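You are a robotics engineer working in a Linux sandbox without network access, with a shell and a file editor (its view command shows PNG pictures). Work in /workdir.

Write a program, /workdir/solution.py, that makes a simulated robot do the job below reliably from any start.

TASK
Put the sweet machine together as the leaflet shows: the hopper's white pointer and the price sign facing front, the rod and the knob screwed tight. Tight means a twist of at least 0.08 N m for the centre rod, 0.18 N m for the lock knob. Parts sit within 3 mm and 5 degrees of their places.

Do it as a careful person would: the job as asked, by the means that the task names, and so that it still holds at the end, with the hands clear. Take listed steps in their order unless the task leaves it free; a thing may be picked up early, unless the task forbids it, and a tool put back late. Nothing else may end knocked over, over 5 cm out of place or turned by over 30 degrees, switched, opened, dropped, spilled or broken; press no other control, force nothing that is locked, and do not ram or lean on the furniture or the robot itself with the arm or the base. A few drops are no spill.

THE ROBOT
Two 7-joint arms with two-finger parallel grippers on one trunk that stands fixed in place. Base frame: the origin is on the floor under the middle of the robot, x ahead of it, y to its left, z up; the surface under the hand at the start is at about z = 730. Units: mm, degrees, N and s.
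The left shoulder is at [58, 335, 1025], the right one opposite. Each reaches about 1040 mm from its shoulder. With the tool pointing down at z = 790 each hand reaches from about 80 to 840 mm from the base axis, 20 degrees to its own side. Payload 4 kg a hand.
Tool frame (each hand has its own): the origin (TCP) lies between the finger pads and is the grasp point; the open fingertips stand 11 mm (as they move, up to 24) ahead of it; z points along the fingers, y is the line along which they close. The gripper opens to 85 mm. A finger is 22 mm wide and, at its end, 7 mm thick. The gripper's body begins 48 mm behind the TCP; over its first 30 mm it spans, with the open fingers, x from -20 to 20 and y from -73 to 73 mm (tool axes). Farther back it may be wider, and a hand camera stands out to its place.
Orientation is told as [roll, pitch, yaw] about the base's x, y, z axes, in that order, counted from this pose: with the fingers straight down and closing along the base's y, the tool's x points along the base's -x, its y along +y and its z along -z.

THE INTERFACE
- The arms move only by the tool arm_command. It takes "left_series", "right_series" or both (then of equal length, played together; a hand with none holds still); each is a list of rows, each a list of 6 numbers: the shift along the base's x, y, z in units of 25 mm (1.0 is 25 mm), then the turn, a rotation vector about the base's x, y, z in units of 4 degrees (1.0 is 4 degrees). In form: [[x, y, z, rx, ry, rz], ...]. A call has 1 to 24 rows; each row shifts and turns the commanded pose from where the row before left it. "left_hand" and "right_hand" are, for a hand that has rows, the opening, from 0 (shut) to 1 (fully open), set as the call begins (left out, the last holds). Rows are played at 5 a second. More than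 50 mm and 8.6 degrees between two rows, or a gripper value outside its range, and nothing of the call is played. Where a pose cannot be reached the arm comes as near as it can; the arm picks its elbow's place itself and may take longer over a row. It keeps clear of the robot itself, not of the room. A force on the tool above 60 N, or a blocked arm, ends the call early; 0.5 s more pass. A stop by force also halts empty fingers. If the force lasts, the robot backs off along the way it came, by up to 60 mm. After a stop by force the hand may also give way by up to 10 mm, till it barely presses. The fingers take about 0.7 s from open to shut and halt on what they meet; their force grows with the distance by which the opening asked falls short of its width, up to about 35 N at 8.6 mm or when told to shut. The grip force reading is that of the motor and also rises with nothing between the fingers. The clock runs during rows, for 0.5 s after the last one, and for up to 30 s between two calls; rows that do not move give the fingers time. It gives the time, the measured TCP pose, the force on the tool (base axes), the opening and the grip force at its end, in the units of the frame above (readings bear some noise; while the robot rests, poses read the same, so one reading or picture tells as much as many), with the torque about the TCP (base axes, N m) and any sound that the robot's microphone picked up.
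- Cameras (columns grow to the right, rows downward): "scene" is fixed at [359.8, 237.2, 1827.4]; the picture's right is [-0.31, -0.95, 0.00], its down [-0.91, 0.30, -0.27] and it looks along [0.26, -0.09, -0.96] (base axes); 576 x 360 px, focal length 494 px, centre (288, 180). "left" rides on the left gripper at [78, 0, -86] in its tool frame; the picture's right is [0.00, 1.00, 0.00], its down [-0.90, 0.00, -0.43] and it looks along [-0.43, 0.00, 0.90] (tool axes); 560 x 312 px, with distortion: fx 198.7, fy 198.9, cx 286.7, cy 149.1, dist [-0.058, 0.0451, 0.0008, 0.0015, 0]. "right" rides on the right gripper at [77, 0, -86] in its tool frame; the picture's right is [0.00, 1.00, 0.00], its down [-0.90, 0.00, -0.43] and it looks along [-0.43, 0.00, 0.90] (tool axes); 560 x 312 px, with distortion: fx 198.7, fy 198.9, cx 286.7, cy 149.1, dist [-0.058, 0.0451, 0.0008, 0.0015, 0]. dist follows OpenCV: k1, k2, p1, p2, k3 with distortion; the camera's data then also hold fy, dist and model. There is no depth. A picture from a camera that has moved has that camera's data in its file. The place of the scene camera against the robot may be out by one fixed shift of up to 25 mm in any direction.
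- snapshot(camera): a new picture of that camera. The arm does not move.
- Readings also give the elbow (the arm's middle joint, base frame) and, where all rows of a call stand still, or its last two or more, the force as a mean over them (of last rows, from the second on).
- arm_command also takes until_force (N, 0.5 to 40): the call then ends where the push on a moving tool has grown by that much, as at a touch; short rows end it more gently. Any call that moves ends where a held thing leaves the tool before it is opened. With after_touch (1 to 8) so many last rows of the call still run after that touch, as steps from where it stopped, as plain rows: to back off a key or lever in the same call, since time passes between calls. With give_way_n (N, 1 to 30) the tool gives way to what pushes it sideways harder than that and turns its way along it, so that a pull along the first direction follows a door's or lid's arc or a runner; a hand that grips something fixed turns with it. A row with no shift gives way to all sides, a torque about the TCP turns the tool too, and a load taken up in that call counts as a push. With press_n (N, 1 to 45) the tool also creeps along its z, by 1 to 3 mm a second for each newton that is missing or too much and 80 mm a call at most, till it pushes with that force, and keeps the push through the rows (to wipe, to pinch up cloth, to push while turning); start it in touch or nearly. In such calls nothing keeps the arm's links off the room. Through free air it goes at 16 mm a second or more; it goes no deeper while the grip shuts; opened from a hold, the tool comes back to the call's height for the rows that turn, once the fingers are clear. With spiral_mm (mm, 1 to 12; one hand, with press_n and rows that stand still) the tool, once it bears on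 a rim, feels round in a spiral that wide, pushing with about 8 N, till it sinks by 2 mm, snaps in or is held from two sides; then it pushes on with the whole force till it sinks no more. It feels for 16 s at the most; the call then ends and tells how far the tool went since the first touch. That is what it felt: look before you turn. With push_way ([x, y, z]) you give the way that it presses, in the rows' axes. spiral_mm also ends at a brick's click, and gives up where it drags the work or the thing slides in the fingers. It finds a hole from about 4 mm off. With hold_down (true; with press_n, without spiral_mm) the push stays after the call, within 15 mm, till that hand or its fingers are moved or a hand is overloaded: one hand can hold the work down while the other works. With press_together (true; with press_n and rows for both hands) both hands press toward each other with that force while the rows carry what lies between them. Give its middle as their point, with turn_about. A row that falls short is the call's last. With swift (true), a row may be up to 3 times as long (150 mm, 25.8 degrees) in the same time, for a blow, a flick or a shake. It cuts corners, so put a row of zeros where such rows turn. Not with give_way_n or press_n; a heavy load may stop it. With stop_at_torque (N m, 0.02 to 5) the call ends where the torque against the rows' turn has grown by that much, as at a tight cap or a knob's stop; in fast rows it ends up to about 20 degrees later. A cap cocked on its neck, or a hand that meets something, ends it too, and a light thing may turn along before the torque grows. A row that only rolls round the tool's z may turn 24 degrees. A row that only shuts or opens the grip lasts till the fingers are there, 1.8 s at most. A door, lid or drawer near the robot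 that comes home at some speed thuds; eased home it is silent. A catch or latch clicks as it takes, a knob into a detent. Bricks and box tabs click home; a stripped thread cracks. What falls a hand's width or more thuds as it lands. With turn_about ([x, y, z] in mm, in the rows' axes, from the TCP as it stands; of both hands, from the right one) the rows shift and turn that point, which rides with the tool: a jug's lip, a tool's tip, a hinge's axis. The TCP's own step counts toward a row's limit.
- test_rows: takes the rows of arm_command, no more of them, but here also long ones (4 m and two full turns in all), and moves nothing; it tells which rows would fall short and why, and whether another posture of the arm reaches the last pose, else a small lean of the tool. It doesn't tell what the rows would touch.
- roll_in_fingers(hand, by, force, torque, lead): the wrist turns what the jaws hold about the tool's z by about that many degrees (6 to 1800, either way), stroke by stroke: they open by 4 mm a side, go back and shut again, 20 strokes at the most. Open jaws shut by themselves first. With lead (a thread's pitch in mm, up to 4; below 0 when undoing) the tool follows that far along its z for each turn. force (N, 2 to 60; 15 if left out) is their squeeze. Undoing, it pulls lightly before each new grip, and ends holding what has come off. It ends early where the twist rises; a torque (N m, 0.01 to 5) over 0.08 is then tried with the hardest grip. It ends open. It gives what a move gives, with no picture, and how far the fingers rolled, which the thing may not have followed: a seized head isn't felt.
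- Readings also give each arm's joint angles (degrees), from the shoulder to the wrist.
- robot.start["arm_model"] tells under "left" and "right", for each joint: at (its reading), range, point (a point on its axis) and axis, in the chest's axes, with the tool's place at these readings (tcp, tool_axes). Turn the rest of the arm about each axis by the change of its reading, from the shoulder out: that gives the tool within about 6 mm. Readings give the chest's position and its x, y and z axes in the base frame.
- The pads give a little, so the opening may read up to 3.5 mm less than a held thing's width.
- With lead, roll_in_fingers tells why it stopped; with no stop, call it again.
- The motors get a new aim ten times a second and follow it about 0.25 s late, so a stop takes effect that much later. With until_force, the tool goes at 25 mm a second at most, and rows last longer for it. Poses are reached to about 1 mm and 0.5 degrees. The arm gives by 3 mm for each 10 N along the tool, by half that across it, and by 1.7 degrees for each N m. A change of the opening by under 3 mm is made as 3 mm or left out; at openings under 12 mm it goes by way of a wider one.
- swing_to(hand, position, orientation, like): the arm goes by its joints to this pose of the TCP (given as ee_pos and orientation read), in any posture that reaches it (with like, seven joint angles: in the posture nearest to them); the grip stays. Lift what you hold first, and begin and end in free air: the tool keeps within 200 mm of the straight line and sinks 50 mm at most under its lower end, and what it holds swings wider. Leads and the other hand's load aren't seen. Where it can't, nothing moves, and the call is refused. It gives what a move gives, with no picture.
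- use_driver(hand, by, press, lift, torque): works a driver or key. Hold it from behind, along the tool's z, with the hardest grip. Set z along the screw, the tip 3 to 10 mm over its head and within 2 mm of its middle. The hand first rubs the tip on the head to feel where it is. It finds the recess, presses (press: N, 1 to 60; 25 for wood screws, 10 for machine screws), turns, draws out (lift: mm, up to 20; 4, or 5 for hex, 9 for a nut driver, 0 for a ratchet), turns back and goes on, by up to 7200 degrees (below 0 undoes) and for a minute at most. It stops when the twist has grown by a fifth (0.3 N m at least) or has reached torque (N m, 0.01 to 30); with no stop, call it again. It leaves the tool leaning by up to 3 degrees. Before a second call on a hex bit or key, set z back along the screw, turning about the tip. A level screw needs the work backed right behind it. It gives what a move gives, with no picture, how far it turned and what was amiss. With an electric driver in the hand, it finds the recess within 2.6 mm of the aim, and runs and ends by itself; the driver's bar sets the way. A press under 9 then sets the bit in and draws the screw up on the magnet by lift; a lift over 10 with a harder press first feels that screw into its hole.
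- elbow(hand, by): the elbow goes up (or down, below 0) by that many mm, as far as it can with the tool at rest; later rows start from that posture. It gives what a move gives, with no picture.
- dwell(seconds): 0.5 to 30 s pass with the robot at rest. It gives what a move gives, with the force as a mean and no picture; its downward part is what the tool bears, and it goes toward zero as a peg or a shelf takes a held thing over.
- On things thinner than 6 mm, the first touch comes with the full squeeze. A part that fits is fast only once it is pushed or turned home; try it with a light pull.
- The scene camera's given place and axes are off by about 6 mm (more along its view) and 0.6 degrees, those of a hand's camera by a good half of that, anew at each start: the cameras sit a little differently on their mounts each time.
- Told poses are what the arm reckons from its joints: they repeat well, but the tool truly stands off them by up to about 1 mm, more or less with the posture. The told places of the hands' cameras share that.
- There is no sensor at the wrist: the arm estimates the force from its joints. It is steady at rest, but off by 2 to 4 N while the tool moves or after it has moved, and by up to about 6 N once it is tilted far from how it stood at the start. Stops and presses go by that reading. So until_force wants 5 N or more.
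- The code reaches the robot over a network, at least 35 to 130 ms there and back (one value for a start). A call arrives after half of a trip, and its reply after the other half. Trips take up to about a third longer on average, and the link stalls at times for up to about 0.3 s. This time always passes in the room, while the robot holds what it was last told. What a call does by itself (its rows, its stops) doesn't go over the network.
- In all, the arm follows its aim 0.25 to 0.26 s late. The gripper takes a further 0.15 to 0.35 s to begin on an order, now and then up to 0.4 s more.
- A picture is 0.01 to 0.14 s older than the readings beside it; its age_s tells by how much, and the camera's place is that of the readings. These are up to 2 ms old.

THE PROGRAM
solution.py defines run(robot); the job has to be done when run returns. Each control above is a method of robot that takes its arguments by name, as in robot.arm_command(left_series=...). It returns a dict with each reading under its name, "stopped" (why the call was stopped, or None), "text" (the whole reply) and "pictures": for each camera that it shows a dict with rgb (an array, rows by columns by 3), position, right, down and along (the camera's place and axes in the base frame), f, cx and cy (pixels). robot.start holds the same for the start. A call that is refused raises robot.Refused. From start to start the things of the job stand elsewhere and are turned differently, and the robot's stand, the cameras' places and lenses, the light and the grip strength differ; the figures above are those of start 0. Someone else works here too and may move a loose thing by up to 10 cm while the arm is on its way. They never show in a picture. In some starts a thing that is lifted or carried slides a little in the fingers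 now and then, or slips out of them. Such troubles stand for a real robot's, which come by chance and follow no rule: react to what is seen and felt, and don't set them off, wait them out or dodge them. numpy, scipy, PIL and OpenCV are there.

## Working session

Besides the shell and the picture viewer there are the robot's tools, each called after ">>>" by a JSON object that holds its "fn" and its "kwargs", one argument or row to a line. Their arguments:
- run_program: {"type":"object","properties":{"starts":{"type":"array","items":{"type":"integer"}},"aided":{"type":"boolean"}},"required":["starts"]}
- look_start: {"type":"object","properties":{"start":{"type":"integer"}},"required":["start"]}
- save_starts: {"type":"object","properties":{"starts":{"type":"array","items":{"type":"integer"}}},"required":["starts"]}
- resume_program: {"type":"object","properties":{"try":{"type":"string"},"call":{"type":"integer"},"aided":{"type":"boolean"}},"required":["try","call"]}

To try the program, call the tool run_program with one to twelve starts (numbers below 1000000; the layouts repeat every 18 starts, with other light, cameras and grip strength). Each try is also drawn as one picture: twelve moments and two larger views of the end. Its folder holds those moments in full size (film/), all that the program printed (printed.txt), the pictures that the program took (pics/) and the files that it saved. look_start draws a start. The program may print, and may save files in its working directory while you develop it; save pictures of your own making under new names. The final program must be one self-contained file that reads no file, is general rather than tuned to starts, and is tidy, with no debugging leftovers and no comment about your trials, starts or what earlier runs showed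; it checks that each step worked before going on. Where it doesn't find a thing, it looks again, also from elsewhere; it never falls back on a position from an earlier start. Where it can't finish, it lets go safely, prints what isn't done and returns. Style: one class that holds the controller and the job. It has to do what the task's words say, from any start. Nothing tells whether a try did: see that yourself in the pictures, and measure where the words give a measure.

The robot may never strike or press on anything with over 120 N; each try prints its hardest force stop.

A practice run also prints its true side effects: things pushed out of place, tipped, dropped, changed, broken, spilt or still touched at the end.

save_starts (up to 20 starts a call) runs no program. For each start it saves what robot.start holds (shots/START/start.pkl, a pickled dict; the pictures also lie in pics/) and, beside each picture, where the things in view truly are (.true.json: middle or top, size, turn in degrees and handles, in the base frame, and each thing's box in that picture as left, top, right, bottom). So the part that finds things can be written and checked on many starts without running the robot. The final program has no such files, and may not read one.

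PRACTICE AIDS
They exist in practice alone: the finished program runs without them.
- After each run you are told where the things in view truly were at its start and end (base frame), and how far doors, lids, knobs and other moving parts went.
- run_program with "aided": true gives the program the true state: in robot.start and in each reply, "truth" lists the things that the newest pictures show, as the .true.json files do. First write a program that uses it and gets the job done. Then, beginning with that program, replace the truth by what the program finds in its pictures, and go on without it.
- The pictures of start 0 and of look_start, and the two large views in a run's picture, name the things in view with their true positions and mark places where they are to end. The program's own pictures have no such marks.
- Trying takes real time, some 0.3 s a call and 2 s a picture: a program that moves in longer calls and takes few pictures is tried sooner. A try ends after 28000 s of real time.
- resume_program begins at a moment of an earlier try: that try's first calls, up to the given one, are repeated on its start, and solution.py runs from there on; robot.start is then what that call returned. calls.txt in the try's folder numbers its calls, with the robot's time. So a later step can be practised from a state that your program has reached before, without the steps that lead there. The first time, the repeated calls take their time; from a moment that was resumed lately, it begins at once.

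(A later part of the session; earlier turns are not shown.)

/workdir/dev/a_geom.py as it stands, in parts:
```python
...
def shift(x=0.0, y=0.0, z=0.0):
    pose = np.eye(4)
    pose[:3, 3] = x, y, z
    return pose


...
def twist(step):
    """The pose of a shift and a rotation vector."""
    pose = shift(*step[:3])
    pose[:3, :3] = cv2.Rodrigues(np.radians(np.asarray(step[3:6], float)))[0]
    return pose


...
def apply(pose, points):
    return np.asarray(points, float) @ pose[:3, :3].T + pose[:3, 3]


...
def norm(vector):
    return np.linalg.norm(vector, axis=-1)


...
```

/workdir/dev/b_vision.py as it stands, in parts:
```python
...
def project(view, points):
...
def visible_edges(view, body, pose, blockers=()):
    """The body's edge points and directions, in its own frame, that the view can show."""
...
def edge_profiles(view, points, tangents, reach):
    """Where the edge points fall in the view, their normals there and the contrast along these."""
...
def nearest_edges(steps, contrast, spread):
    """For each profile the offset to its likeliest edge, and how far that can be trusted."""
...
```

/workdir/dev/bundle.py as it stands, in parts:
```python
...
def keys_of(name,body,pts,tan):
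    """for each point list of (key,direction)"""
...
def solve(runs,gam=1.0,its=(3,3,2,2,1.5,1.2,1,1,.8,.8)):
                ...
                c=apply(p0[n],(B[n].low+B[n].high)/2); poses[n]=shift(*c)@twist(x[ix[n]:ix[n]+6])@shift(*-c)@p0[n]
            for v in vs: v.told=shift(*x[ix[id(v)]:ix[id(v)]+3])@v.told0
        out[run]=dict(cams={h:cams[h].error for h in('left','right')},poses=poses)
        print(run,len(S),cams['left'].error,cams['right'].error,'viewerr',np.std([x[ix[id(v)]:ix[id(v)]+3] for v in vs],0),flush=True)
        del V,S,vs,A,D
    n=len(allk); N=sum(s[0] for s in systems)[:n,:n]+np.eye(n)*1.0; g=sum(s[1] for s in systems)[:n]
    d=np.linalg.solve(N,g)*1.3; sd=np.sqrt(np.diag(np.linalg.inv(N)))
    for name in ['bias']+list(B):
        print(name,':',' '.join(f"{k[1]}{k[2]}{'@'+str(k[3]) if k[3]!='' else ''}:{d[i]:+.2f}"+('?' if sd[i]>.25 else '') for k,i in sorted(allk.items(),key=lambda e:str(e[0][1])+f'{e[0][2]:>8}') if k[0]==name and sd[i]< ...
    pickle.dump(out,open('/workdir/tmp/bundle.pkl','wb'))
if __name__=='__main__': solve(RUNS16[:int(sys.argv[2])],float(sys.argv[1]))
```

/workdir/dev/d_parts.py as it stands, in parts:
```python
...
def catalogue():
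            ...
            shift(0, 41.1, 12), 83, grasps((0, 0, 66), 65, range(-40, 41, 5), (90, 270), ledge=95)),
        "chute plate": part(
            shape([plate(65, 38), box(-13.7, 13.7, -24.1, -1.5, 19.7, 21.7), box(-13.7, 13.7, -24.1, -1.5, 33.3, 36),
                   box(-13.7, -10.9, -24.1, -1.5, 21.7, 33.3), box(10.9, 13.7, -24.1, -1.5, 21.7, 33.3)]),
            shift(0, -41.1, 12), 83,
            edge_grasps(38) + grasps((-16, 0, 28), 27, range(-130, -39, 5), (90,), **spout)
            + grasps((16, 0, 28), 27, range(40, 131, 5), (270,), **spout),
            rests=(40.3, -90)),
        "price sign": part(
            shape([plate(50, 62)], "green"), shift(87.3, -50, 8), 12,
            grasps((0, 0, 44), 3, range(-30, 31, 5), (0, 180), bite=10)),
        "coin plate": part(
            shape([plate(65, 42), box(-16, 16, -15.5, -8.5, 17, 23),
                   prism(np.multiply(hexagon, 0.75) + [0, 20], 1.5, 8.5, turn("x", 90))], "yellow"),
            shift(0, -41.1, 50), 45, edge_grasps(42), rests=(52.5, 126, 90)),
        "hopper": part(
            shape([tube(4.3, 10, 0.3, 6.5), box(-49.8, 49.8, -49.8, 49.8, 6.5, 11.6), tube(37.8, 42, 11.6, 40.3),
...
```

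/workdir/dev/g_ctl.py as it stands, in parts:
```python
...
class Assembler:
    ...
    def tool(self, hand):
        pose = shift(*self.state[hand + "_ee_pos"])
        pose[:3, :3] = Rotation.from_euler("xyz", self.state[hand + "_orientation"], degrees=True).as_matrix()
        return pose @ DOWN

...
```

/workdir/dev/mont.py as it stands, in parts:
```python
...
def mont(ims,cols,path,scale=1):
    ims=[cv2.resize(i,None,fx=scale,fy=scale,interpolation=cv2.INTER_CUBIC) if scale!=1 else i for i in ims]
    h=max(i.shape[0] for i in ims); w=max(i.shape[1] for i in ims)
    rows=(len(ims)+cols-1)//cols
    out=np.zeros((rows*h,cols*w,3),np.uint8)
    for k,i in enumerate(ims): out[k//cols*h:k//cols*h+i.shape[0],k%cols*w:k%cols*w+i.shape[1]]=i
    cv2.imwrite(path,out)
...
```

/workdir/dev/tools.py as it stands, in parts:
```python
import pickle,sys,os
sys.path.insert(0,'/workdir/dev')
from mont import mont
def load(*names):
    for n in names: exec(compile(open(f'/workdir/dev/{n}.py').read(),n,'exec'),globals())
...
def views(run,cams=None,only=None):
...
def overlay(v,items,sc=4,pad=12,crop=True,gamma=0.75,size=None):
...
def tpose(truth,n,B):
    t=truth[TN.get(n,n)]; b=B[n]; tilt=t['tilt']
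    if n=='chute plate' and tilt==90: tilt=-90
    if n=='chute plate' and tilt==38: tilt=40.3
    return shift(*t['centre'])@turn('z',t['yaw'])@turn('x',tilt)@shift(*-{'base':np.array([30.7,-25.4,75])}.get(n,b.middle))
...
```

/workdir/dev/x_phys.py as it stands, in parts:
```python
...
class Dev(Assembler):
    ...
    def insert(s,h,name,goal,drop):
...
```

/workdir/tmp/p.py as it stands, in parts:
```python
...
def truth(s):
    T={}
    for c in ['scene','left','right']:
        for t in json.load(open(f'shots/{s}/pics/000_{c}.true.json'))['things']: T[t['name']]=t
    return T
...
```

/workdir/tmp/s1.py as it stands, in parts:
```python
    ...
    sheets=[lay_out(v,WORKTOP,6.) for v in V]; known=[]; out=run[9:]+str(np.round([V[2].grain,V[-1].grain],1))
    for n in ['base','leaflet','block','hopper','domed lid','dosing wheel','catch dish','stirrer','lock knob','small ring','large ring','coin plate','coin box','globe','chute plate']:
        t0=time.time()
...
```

```bash
cd /workdir; grep -H "  on \|RESULT centre\|RESULT lock" runs/016_*/log.txt | cut -c9-110; grep -A14 "#384 " runs/016_start4/log.txt | cut -c1-400 | head -5; grep  "#38[3-8] " runs/016_start4/calls.txt | cut -c1-300; sed -n '/#385 /p' runs/016_start4/log.txt | cut -c150-; grep -A40 "  on centre rod" runs/016_start5/log.txt | grep "stop_at" | cut -c1-150 | head -12
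```

```text
_start11/log.txt:  on centre rod: off [ 0.8 -0.5  6. ] yaw 0 tilt 0
_start11/log.txt:  RESULT centre rod: off [ 0.8 -0.5  0. ] yaw 0 tilt 0 base [522.0, -187.0, 805.0] -1
_start11/log.txt:  on lock knob: off [ 0.8 -0.5  6. ] yaw 176 tilt 0
_start11/log.txt:  RESULT lock knob: off [ 0.8 -0.5  0. ] yaw -9 tilt 0 base [522.0, -187.0, 805.0] -1
_start16/log.txt:  on centre rod: off [ 0.5 -1.   6. ] yaw 0 tilt 0
_start16/log.txt:  RESULT centre rod: off [ 0.5 -1.   0. ] yaw 0 tilt 0 base [628.0, -79.0, 805.0] -7.
_start16/log.txt:  on lock knob: off [ 0.5 -1.   6. ] yaw -120 tilt 0
_start16/log.txt:  RESULT lock knob: off [ 0.5 -1.   0. ] yaw 154 tilt 0 base [628.0, -79.0, 805.0] -7
_start17/log.txt:  on centre rod: off [ 0.9 -0.5  6. ] yaw 0 tilt 0
_start17/log.txt:  RESULT centre rod: off [ 0.9 -0.5  0. ] yaw 0 tilt 0 base [491.0, -75.0, 805.0] -94
_start17/log.txt:  on lock knob: off [ 0.9 -0.5  6. ] yaw 11 tilt 0
_start17/log.txt:  RESULT lock knob: off [ 0.9 -0.5  0. ] yaw -108 tilt 0 base [491.0, -75.0, 805.0] -
_start2/log.txt:  on centre rod: off [ 0.6 -0.4  6. ] yaw 30 tilt 0
_start2/log.txt:  RESULT centre rod: off [ 0.6 -0.4  0. ] yaw 30 tilt 0 base [572.0, 54.0, 805.0] -178
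_start4/log.txt:  on centre rod: off [-1.1 -0.7 10. ] yaw 0 tilt 0
_start5/log.txt:  on centre rod: off [0.3 1.  9. ] yaw 14 tilt 0
_start5/log.txt:  RESULT centre rod: off [ 0.3 -1.   0. ] yaw -46 tilt 0 base [693.0, 57.0, 805.0] -91
_start5/log.txt:  on lock knob: off [ 1.3 -0.   7. ] yaw 150 tilt 5
_start5/log.txt:  RESULT lock knob: off [ 0.9 -0.5  0. ] yaw -94 tilt 0 base [693.0, 57.0, 805.0] -92.
_start7/log.txt:  on centre rod: off [ 1.  -0.5  6. ] yaw 0 tilt 0
_start7/log.txt:  RESULT centre rod: off [ 1.  -0.5  0. ] yaw 0 tilt 0 base [573.0, -149.0, 805.0] -96
_start7/log.txt:  on lock knob: off [ 1.  -0.5  6. ] yaw -135 tilt 0
_start7/log.txt:  RESULT lock knob: off [ 1.1 -1.5  0. ] yaw 42 tilt 0 base [574.0, -149.0, 805.0] -96
2, -50] stopped in row 11 (right hand): the force on the tool changed by as much as was asked; the 
   #422 t=610.8 arm_command n=8 {'stop_at_torque': 0.7} -> [718.4, 91.2, 971.9] F[1.2, 0.9, -0.9] M[-0.11, 0.21, 0.02] o=13.7 q=[0, 54, -32, 44, 5, 72
   #427 t=620.3 arm_command n=15 {'stop_at_torque': 0.7} -> [717.7, 90.0, 971.7] F[-4.3, -1.6, 3.4] M[0.27, 0.25, 0.14] o=13.7 q=[19, 52, 27, 45, -45,
   #432 t=630.4 arm_command n=15 {'stop_at_torque': 0.7} -> [717.4, 89.4, 971.4] F[-2.1, -3.1, 3.3] M[0.09, 0.11, 0.05] o=13.7 q=[23, 53, 38, 46, -54,
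   #437 t=640.3 arm_command n=15 {'stop_at_torque': 0.7} -> [717.4, 90.3, 970.3] F[-6.5, 0.7, 1.9] M[0.0, 0.34, 0.04] o=13.7 q=[23, 54, 40, 46, -56, 8
   #442 t=650.8 arm_command n=15 {'stop_at_torque': 0.7} -> [717.5, 88.8, 970.5] F[-2.0, -2.6, 1.2] M[-0.02, 0.16, 0.02] o=13.7 q=[24, 54, 41, 46, -57
   #447 t=660.9 arm_command n=15 {'stop_at_torque': 0.7} -> [717.5, 89.7, 970.2] F[-1.0, -2.7, 1.5] M[-0.04, 0.24, -0.1] o=13.7 q=[24, 54, 41, 46, -57
   #452 t=671.2 arm_command n=15 {'stop_at_torque': 0.7} -> [717.4, 90.0, 970.1] F[-4.6, 0.4, 3.0] M[-0.11, -0.02, 0.14] o=13.7 q=[24, 54, 44, 46, -59
   #457 t=681.4 arm_command n=15 {'stop_at_torque': 0.7} -> [717.7, 89.1, 969.7] F[-3.5, -1.1, 1.9] M[-0.08, 0.01, 0.08] o=13.7 q=[25, 55, 45, 46, -60
   #462 t=691.6 arm_command n=15 {'stop_at_torque': 0.7} -> [717.3, 89.9, 968.8] F[-6.5, -0.4, 0.9] M[-0.13, -0.24, 0.29] o=13.7 q=[25, 55, 46, 47, -6
   #467 t=701.7 arm_command n=15 {'stop_at_torque': 0.7} -> [717.5, 89.2, 968.8] F[-2.5, -2.8, -0.6] M[-0.21, -0.01, 0.05] o=13.7 q=[26, 55, 48, 47, -
```

```bash
cd /workdir; export OMP_NUM_THREADS=1; cat > dev/bundle2.py <<'EOF'
"""offline: shape corrections from in-hand pictures with truth as prior"""
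import sys; sys.path.insert(0,'/workdir/dev'); from bundle import *
R=pickle.load(open('/workdir/tmp/bundle.pkl','rb'))
allk={}; Ns=np.zeros((300,300)); gs=np.zeros(300); ims={}; res=collections.defaultdict(list)
for run in RUNS16:
    V,cams=views(run,only=('lifted','over'))
    for h in('left','right'): cams[h].error=R[run]['cams'][h]
    for v in V:
        n=v.tag.split(' ',1)[1]; b=B[n]
        if n not in v.truth or v.opening<2: continue
        p0=v.tool@v.shot['held']['offset']; e=v.truth[n]['centre']-apply(p0,b.middle)
        if norm(e)>2.5: continue
        p0=shift(*e*0.6)@p0; prior=np.array([.5,.5,.5,1,1,1]); x=np.zeros(6); c=apply(p0,b.middle)
        pts,tan=visible_edges(v,b,p0)
        for spread in(2,1.5,1.2,1,1):
            pose=shift(*c)@twist(x)@shift(*-c)@p0; X=apply(pose,pts)
            px,nr,steps,con,ln=edge_profiles(v,X,tan@pose[:3,:3].T,np.ceil(2.5*spread)); off,tr=nearest_edges(steps,con,spread)
            J=np.stack([((project(v,X+e*.02)-px)*nr).sum(1)/.02 for e in np.eye(3)],1); A=np.c_[J,np.cross(X-c,J)*np.pi/180]; W=tr*np.minimum(ln,1); W*=30/max(W.sum(),30)
            N=(A.T*W)@A+np.diag(prior**-2.); g=(A.T*W)@off-x/prior**2; x=x+np.linalg.solve(N,g)
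        D=np.zeros((len(X),300))
        for r,(ks,j) in enumerate(zip(keys_of(n,b,pts,tan),J@pose[:3,:3])):
            for k,d in ks: D[r,allk.setdefault(k,len(allk))]+=d@j
        C=(D.T*W)@A; Ni=np.linalg.inv(N); Ns+=(D.T*W)@D-C@Ni@C.T; gs+=(D.T*W)@off-C@Ni@g
        res[n].append(x[:3]@v.tool[:3,:3])
        if v.tag.startswith('lifted') and len(ims.setdefault(n,[]))<2: ims[n].append(overlay(v,[(b,pose,())],size=330,pad=6))
n=len(allk); N=Ns[:n,:n]+np.eye(n); d=np.linalg.solve(N,gs[:n])*1.2; sd=np.sqrt(np.diag(np.linalg.inv(N)))
for name in P:
    print(name,len(res[name]),np.mean(res[name],0).round(1),':',' '.join(f"{k[1]}{k[2]}{'@'+str(k[3]) if k[3] not in('','o') else ''}:{d[i]:+.2f}"+('?' if sd[i]>.25 else '') for k,i in sorted(allk.items(),key=lambda e:str(e[0][1])+f'{e[0][2]:>8}') if k[0]==name and sd[i]<.6))
mont([i for n in('catch dish','chute plate','price sign','coin plate','centre rod','globe','lock knob','coin box') for i in ims[n]][:15],5,'/workdir/tmp/m.png')
EOF
python dev/bundle2.py
```

```text
catch dish 23 [ 0.2  0.1 -0.3] : r20.6@13.7:+0.27 r23.0@0.3:+0.71 r24.2@13.7:-0.08 z0.3:-0.31? z13.7:+0.23
coin box 22 [-0.1  0.1 -0.2] : x22.9:+0.17 x25.8:+0.22 x32.2:+0.00 y1.5:+0.22 y-28.0:-0.30 y-31.0:-0.11 z0.3:+0.66? z39.7:+0.30? z80.7:+0.58
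chute plate 19 [ 0.2 -0.   0.1] : x10.9:-0.08 x13.7:-0.00 x32.2:+0.09 y1.5:+0.16 y-24.1:+0.18 z0.3:-0.15 z19.7:+0.32? z21.7:-0.74? z33.3:-0.24? z36.0:-0.53 z37.7:-0.20
price sign 15 [ 0.  0. -0.] : x24.7:+0.35? y1.5:-0.02 z61.7:+0.77?
coin plate 37 [0.  0.1 0.1] : x16.0:+0.54? x3.03:-0.23 x32.2:-0.08 x6.06:+0.24 y1.5:+0.17 y-8.5:+0.88 y-15.5:+0.32 z0.3:+0.14 z41.7:-0.12
hopper 18 [ 0.1  0.3 -0.4] : r37.8:+0.36 r42.0:-0.14 x4.3:+0.12? x49.8:+0.15 y49.8:+0.04 z6.5:+0.43? z11.6:+0.66 z40.3:+0.70
dosing wheel 18 [0.1 0.1 0.1] : r4.1:+0.37 r11.0:-0.13 r36.3:-0.18 x3.0:-0.23? x31.5:+0.35? z0.5:+0.05? z10.3:-0.09 z21.8:+0.10
stirrer 16 [0.1 0.1 0.1] : r4.1:+0.38 r10.8:-0.04 x2.0:-0.04 x32.8:+0.16 y2.0:-0.05 y32.8:+0.07 z0.5:-0.35? z0.5:+0.01? z4.2:-0.18? z15.4:-0.25
large ring 14 [-0.1  0.2 -0. ] : r42.7:+0.12 r49.9:-0.18 z0.5:+0.01? z15.3:+0.20
centre rod 10 [0.2 0.  0.1] : r2.7:+0.03 x4.04:+0.05? x8.08:+0.33? y0.0:-0.01? y7.0:+0.11 y-7.0:-0.37? z72.5:+0.21? z104.7:-0.03
globe 11 [ 0.   0.  -0.1] : r33.2@79.7:+0.12 r33.2:+0.18 r37.3:-0.23 r43.2:-0.12 r45.6@79.7:+0.08 r46.3:-0.00 r56.2@60.0:+0.05? z79.7:+0.31? z94.8:+0.17?
small ring 11 [-0.1  0.  -0.2] : r38.0:-0.03 r43.7:-0.09 z0.4:+0.26? z13.5:+0.62?
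domed lid 8 [ 0.3  0.1 -0.1] : r3.4:+0.36 r15.5:+0.14 r43.9:+0.28 z6.1:-0.25? z8.7:-0.37? z26.7:-0.25?
lock knob 9 [0.3 0.2 0.2] : r14.3:-0.24 z3.0:-1.65? z19.1:-0.19?
```

View /workdir/tmp/m.png

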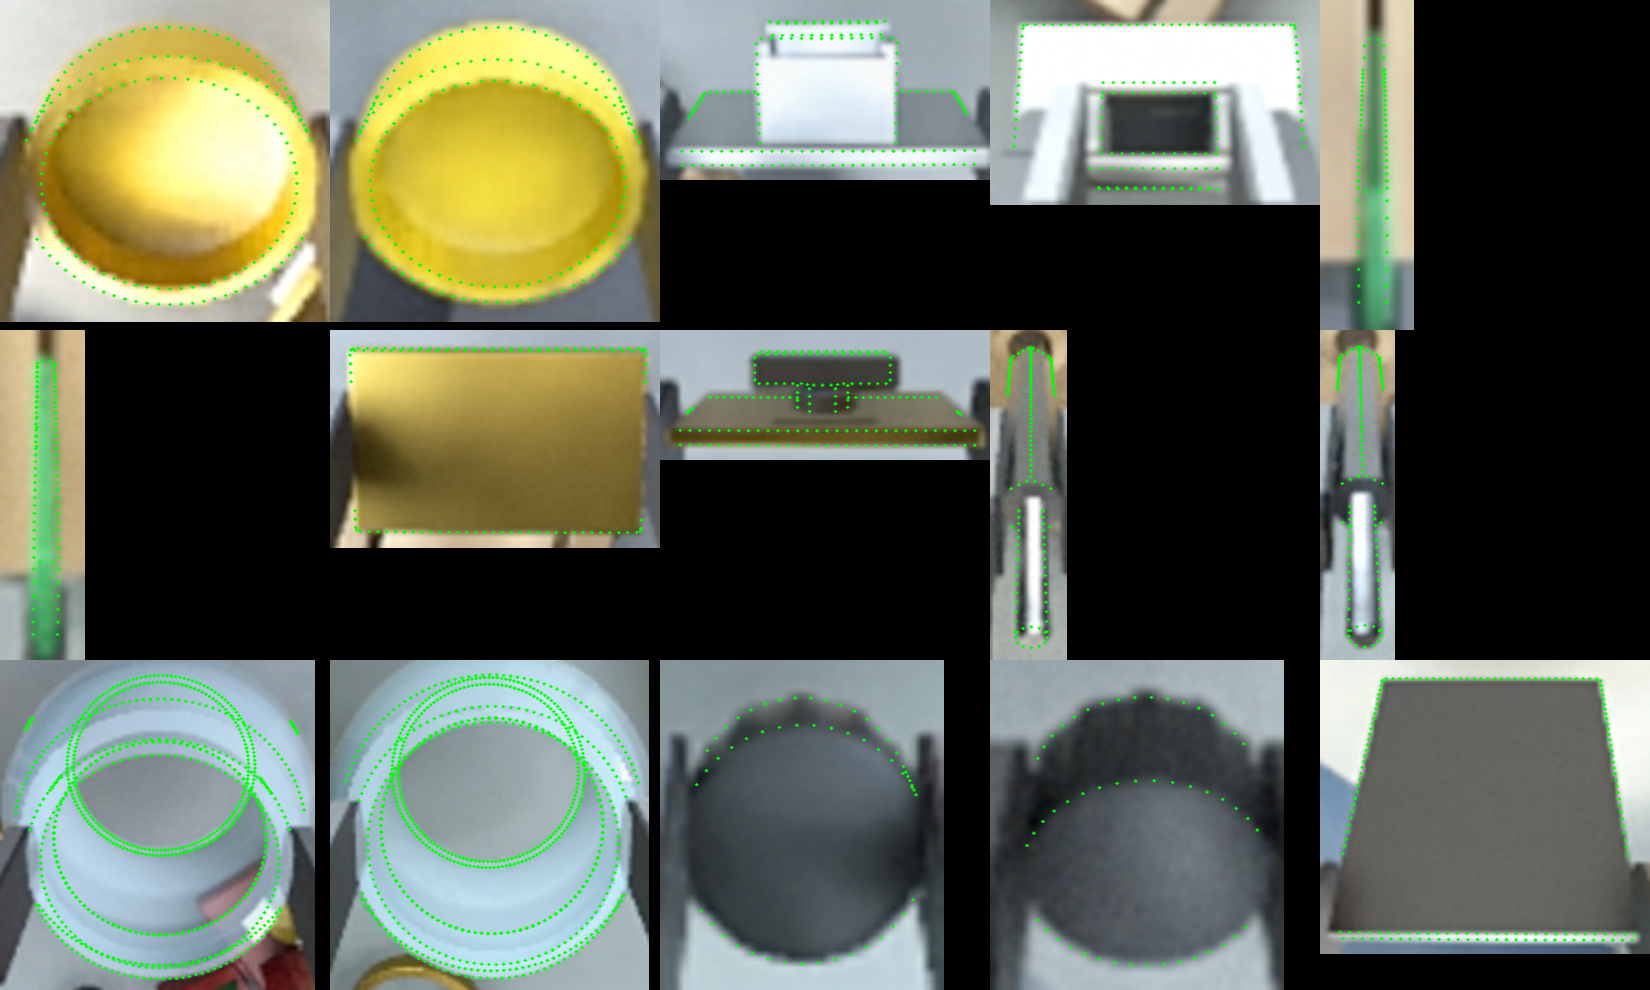

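```bash
cd /workdir; ls -la dev tmp | head -80; cat dev/build.sh; cat dev/a_geom.py
```

```text
dev:
total 164
drwxr-xr-x 2 agent agent  4096 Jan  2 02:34 .
drwxr-xr-x 9 agent agent  4096 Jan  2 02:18 ..
-rw-r--r-- 1 agent agent  8640 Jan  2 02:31 a_geom.py
-rw-r--r-- 1 agent agent  8973 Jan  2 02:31 b2_search.py
-rw-r--r-- 1 agent agent  6079 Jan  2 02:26 b_vision.py
-rwxr-xr-x 1 agent agent   117 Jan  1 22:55 build.sh
-rw-r--r-- 1 agent agent  6495 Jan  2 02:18 bundle.py
-rw-r--r-- 1 agent agent  2274 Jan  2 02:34 bundle2.py
-rw-r--r-- 1 agent agent  1394 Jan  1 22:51 c_grip.py
-rw-r--r-- 1 agent agent   684 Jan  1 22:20 crop.py
-rw-r--r-- 1 agent agent  8497 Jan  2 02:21 d_parts.py
-rw-r--r-- 1 agent agent   879 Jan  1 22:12 e1.py
-rw-r--r-- 1 agent agent  1212 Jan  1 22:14 e2.py
-rw-r--r-- 1 agent agent   513 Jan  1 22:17 e3.py
-rw-r--r-- 1 agent agent  1772 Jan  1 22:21 e4.py
-rw-r--r-- 1 agent agent  1452 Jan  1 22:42 e5.py
-rw-r--r-- 1 agent agent  9722 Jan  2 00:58 e_plan.py
-rw-r--r-- 1 agent agent 10431 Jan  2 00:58 g_ctl.py
-rw-r--r-- 1 agent agent  1446 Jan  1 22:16 kin.py
-rw-r--r-- 1 agent agent  2115 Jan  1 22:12 lib0.py
-rw-r--r-- 1 agent agent  2328 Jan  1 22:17 lib1.py
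-rw-r--r-- 1 agent agent  1021 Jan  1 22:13 mont.py
-rw-r--r-- 1 agent agent  5826 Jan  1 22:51 shapefit.py
-rw-r--r-- 1 agent agent  3682 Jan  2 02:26 tools.py
-rw-r--r-- 1 agent agent  8970 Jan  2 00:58 x_phys.py
-rw-r--r-- 1 agent agent   192 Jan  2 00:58 x_run.py

tmp:
total 60140
drwxr-xr-x 2 agent agent     4096 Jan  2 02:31 .
drwxr-xr-x 9 agent agent     4096 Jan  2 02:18 ..
-rw-r--r-- 1 agent agent  1543502 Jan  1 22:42 a.png
-rw-r--r-- 1 agent agent     1380 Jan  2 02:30 a.txt
-rw-r--r-- 1 agent agent   143904 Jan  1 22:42 b.png
-rw-r--r-- 1 agent agent     1415 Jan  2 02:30 b.txt
-rw-r--r-- 1 agent agent      551 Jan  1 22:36 base4.pkl
-rw-r--r-- 1 agent agent    33864 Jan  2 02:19 bundle.pkl
-rw-r--r-- 1 agent agent   391241 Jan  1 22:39 c.png
-rw-r--r-- 1 agent agent      845 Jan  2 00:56 c.py
-rw-r--r-- 1 agent agent      874 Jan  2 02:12 c1.py
-rw-r--r-- 1 agent agent      864 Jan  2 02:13 c2.py
-rw-r--r-- 1 agent agent      400 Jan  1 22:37 cams.pkl
-rw-r--r-- 1 agent agent      309 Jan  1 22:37 cams2.pkl
-rw-r--r-- 1 agent agent      284 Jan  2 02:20 ed.py
-rw-r--r-- 1 agent agent      582 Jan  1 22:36 g.py
-rw-r--r-- 1 agent agent     1747 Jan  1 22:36 g2.py
-rw-r--r-- 1 agent agent     1890 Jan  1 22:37 g3.py
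-rw-r--r-- 1 agent agent      790 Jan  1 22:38 g4.py
-rw-r--r-- 1 agent agent     2702 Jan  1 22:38 g5.py
-rw-r--r-- 1 agent agent      996 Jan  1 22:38 g5.txt
-rw-r--r-- 1 agent agent     1147 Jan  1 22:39 g6.py
-rw-r--r-- 1 agent agent      765 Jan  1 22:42 g7.py
-rw-r--r-- 1 agent agent      718 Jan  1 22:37 h.py
-rw-r--r-- 1 agent agent     2806 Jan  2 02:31 h1.py
-rw-r--r-- 1 agent agent 46029711 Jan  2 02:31 ims.pkl
-rw-r--r-- 1 agent agent     4217 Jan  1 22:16 k.py
-rw-r--r-- 1 agent agent     1303 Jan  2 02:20 l.py
-rw-r--r-- 1 agent agent  1270180 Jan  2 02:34 m.png
-rw-r--r-- 1 agent agent      428 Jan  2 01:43 m.py
-rw-r--r-- 1 agent agent    89782 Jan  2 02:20 m1.png
-rw-r--r-- 1 agent agent      997 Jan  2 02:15 o.py
-rw-r--r-- 1 agent agent      988 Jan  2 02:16 o2.py
-rw-r--r-- 1 agent agent     2402 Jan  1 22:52 p.py
-rw-r--r-- 1 agent agent     8938 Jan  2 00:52 p1.txt
-rw-r--r-- 1 agent agent     7607 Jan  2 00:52 p2.txt
-rw-r--r-- 1 agent agent      888 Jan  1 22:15 r.py
-rw-r--r-- 1 agent agent     1895 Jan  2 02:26 s1.py
-rw-r--r-- 1 agent agent      949 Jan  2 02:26 s2.py
-rw-r--r-- 1 agent agent  3798648 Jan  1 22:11 sc0.png
-rw-r--r-- 1 agent agent  4018502 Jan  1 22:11 sc1.png
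-rw-r--r-- 1 agent agent  4089770 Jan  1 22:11 sc2.png
-rw-r--r-- 1 agent agent      523 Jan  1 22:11 t.py
#!/bin/bash
cd /workdir/dev; cat a_geom.py b_vision.py c_grip.py d_parts.py e_plan.py g_ctl.py "$@" > ../solution.py
"""Assembles the sweet machine of the leaflet with two arms and their hand cameras.

Lengths are in mm, angles in degrees. A pose is a 4 x 4 matrix.
"""
import functools
import itertools
from types import SimpleNamespace as Record

import cv2
import numpy as np
from scipy.spatial.transform import Rotation

# ---------------------------------------------------------------- poses

UP = np.array([0.0, 0.0, 1.0])
TABLE = 730.0


def shift(x=0.0, y=0.0, z=0.0):
    pose = np.eye(4)
    pose[:3, 3] = x, y, z
    return pose


def turn(axis, angle):
    i, j = {"x": (1, 2), "y": (2, 0), "z": (0, 1)}[axis]
    c, s = np.cos(np.radians(angle)), np.sin(np.radians(angle))
    pose = np.eye(4)
    pose[i, i], pose[i, j], pose[j, i], pose[j, j] = c, -s, s, c
    return pose


def about(point, angle):
    """A turn about the upright line through the point."""
    return shift(*point) @ turn("z", angle) @ shift(*-point)


def twist(step):
    """The pose of a shift and a rotation vector."""
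    pose = shift(*step[:3])
    pose[:3, :3] = cv2.Rodrigues(np.radians(np.asarray(step[3:6], float)))[0]
    return pose


def inverse(pose):
    back = np.eye(4)
    back[:3, :3] = pose[:3, :3].T
    back[:3, 3] = -pose[:3, :3].T @ pose[:3, 3]
    return back


def apply(pose, points):
    return np.asarray(points, float) @ pose[:3, :3].T + pose[:3, 3]


def difference(start, end):
    """Shift and rotation vector, in the outer axes, from one pose to another."""
    rotation = Rotation.from_matrix(end[:3, :3] @ start[:3, :3].T)
    return np.r_[end[:3, 3] - start[:3, 3], rotation.as_rotvec(degrees=True)]


def heading(vector):
    return np.degrees(np.arctan2(vector[1], vector[0]))


def wrap(angle, period=360.0):
    return (angle + period / 2) % period - period / 2


def norm(vector):
    return np.linalg.norm(vector, axis=-1)


def unit(vector):
    vector = np.asarray(vector, float)
    return vector / np.maximum(norm(vector), 1e-9)[..., None]


DOWN = turn("y", 180)

# ---------------------------------------------------------------- shapes


def segment(start, end, spacing=2.0):
    """Points on a straight edge, and the edge's direction at each."""
    span = np.subtract(end, start)
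    count = max(1, round(norm(span) / spacing))
    return start + np.outer((np.arange(count) + 0.5) / count, span), np.tile(unit(span), (count, 1))


def circle(radius, z, axis=(0.0, 0.0), count=None):
    angles = np.linspace(0, 2 * np.pi, count or max(12, round(np.pi * radius)), endpoint=False)
    c, s = np.cos(angles), np.sin(angles)
    return np.c_[axis[0] + radius * c, axis[1] + radius * s, z + 0 * c], np.c_[-s, c, 0 * c]


def joined(edges):
    return tuple(np.vstack([np.zeros((0, 3)), *(edge[k] for edge in edges)]) for k in (0, 1))


def half_planes(outline):
    outline = np.array(outline, float)
    sides = np.roll(outline, -1, 0) - outline
    normals = unit(sides[:, ::-1] * [1, -1])
    offsets = (normals * outline).sum(1)
    sign = np.sign(offsets - normals @ outline.mean(0))
    return outline, normals * sign[:, None], offsets * sign


def prism(outline, low, high, frame=np.eye(4)):
    """A convex outline in x and y, drawn out along z."""
    outline, normals, offsets = half_planes(outline)
    normals = np.vstack([np.c_[normals, np.zeros(len(normals))], UP, -UP]) @ frame[:3, :3].T
    offsets = np.r_[offsets, high, -low] + normals @ frame[:3, 3]
    foot, top = (apply(frame, np.c_[outline, np.full(len(outline), z)]) for z in (low, high))
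    lines = [*zip(foot, np.roll(foot, 1, 0)), *zip(top, np.roll(top, 1, 0)), *zip(foot, top)]
    return Record(axis=None, normals=normals, offsets=offsets, lines=lines, corners=np.vstack([foot, top]),
                  pieces=[np.vstack([foot, top])])


def box(x0, x1, y0, y1, z0, z1, frame=np.eye(4)):
    return prism([(x0, y0), (x1, y0), (x1, y1), (x0, y1)], min(z0, z1), max(z0, z1), frame)


def lathe(outline, axis=(0.0, 0.0)):
    """A convex outline in radius and z, turned about an upright axis."""
    outline, normals, offsets = half_planes(outline)
    outer = (outline[:, 0] > 0) | (np.roll(outline[:, 0], -1) > 0)
    rims = np.array([circle(radius, z, axis, 16)[0] for radius, z in outline])
    sectors = [rims[:, [k - 1, k]] for k in range(16)] if outline[:, 0].min() > 25 else [rims]
    return Record(axis=np.array(axis, float), outline=outline, sides=normals, normals=normals[outer],
                  offsets=offsets[outer], corners=rims.reshape(-1, 3), pieces=[piece.reshape(-1, 3) for piece in sectors])


def tube(inner, outer, low, high, axis=(0.0, 0.0)):
    return lathe([(inner, low), (outer, low), (outer, high), (inner, high)], axis)


def distance(solids, points):
    """How far the points lie outside the solids at least; below 0 inside."""
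    flat = np.asarray(points, np.float32).reshape(-1, 3).T
    nearest = np.full(flat.shape[1], np.inf, np.float32)
    for solid in solids:
        place = flat
        if solid.axis is not None:
            place = np.stack([np.hypot(flat[0] - solid.axis[0], flat[1] - solid.axis[1]), flat[2]])
        np.minimum(nearest, (solid.normals @ place - solid.offsets[:, None]).max(0), out=nearest)
    return nearest.reshape(np.shape(points)[:-1])


def edges_of(solids, spacing):
    """Points on the outer edges of the united solids, and the edges' directions."""
    edges = []
    for solid in solids:
        if solid.axis is None:
            edges += [segment(a, b, spacing) for a, b in solid.lines]
        else:
            edges += [circle(radius, z, solid.axis, max(12, round(2 * np.pi * radius / spacing)))
                      for radius, z in solid.outline if radius > 0]
    points, tangents = joined(edges)
    across = unit(np.cross(tangents, np.where(np.abs(tangents[:, 2:]) > 0.9, [1.0, 0, 0], UP)))
    angles = np.radians(np.arange(16) * 22.5 + 11)[:, None, None]
    around = points + 0.3 * (np.cos(angles) * across + np.sin(angles) * np.cross(tangents, across))
    outer = (distance(solids, around) < 0).sum(0) <= 6
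    return points[outer], tangents[outer]


def contours_of(solids, eye):
    """Points where a sight line grazes the round faces, and the contours' directions."""
    edges = []
    for solid in solids:
        if solid.axis is None:
            continue
        offset = eye[:2] - solid.axis
        for a, b, normal in zip(solid.outline, np.roll(solid.outline, -1, 0), solid.sides):
            if normal[0] < 0.3:
                continue
            cosine = (a[0] - normal[1] / normal[0] * (eye[2] - a[1])) / max(norm(offset), 1e-6)
            for side in (-1, 1) if abs(cosine) < 0.95 else ():
                frame = shift(*solid.axis) @ turn("z", heading(offset) + side * np.degrees(np.arccos(cosine)))
                edges.append(segment(*apply(frame, [(a[0], 0, a[1]), (b[0], 0, b[1])])))
    return joined(edges)


def shape(solids, tint="grey", marks=(), spacing=2.0, seen=None):
    """A body. marks are further edges that show on it, seen the solids that can hide something from a camera."""
    corners = np.vstack([solid.corners for solid in solids])
    points, tangents = joined([edges_of(solids, spacing), *marks])
    low, high = corners.min(0), corners.max(0)
    return Record(solids=solids, seen=seen or solids, tint=tint, points=points, tangents=tangents,
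                  corners=corners, low=low, high=high, middle=(low + high) / 2)


def clearance(body, pose, other, where, enough=20.0):
    """The gap between two bodies, up to enough."""
    gap = enough
    for a, b, between in ((body, other, inverse(where) @ pose), (other, body, inverse(pose) @ where)):
        points = apply(between, a.points)
        points = points[((points > b.low - gap) & (points < b.high + gap)).all(1)]
        if len(points):
            gap = min(gap, distance(b.solids, points).min())
    return gap


def hidden(body, pose, points, eye, margin=-0.15):
    """Which of the points the body hides from the eye."""
    back = inverse(pose)
    points, eye = apply(back, points), apply(back, eye)
    ways = unit(eye - points) + 1e-9
    pad = max(margin, 0.0)
    a, b = (body.low - pad - points) / ways, (body.high + pad - points) / ways
    enter = np.maximum(np.minimum(a, b).max(1), 0.5)
    leave = np.minimum(np.maximum(a, b).min(1), norm(eye - points))
    covered = np.zeros(len(points), bool)
    active = np.flatnonzero(enter < leave)
    while len(active):
        gap = distance(body.seen, points[active] + ways[active] * enter[active, None]) - margin
        covered[active] = gap < 0
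        enter[active] += np.maximum(gap, 1.2)
        active = active[(gap >= 0) & (enter[active] < leave[active])]
    return covered
```

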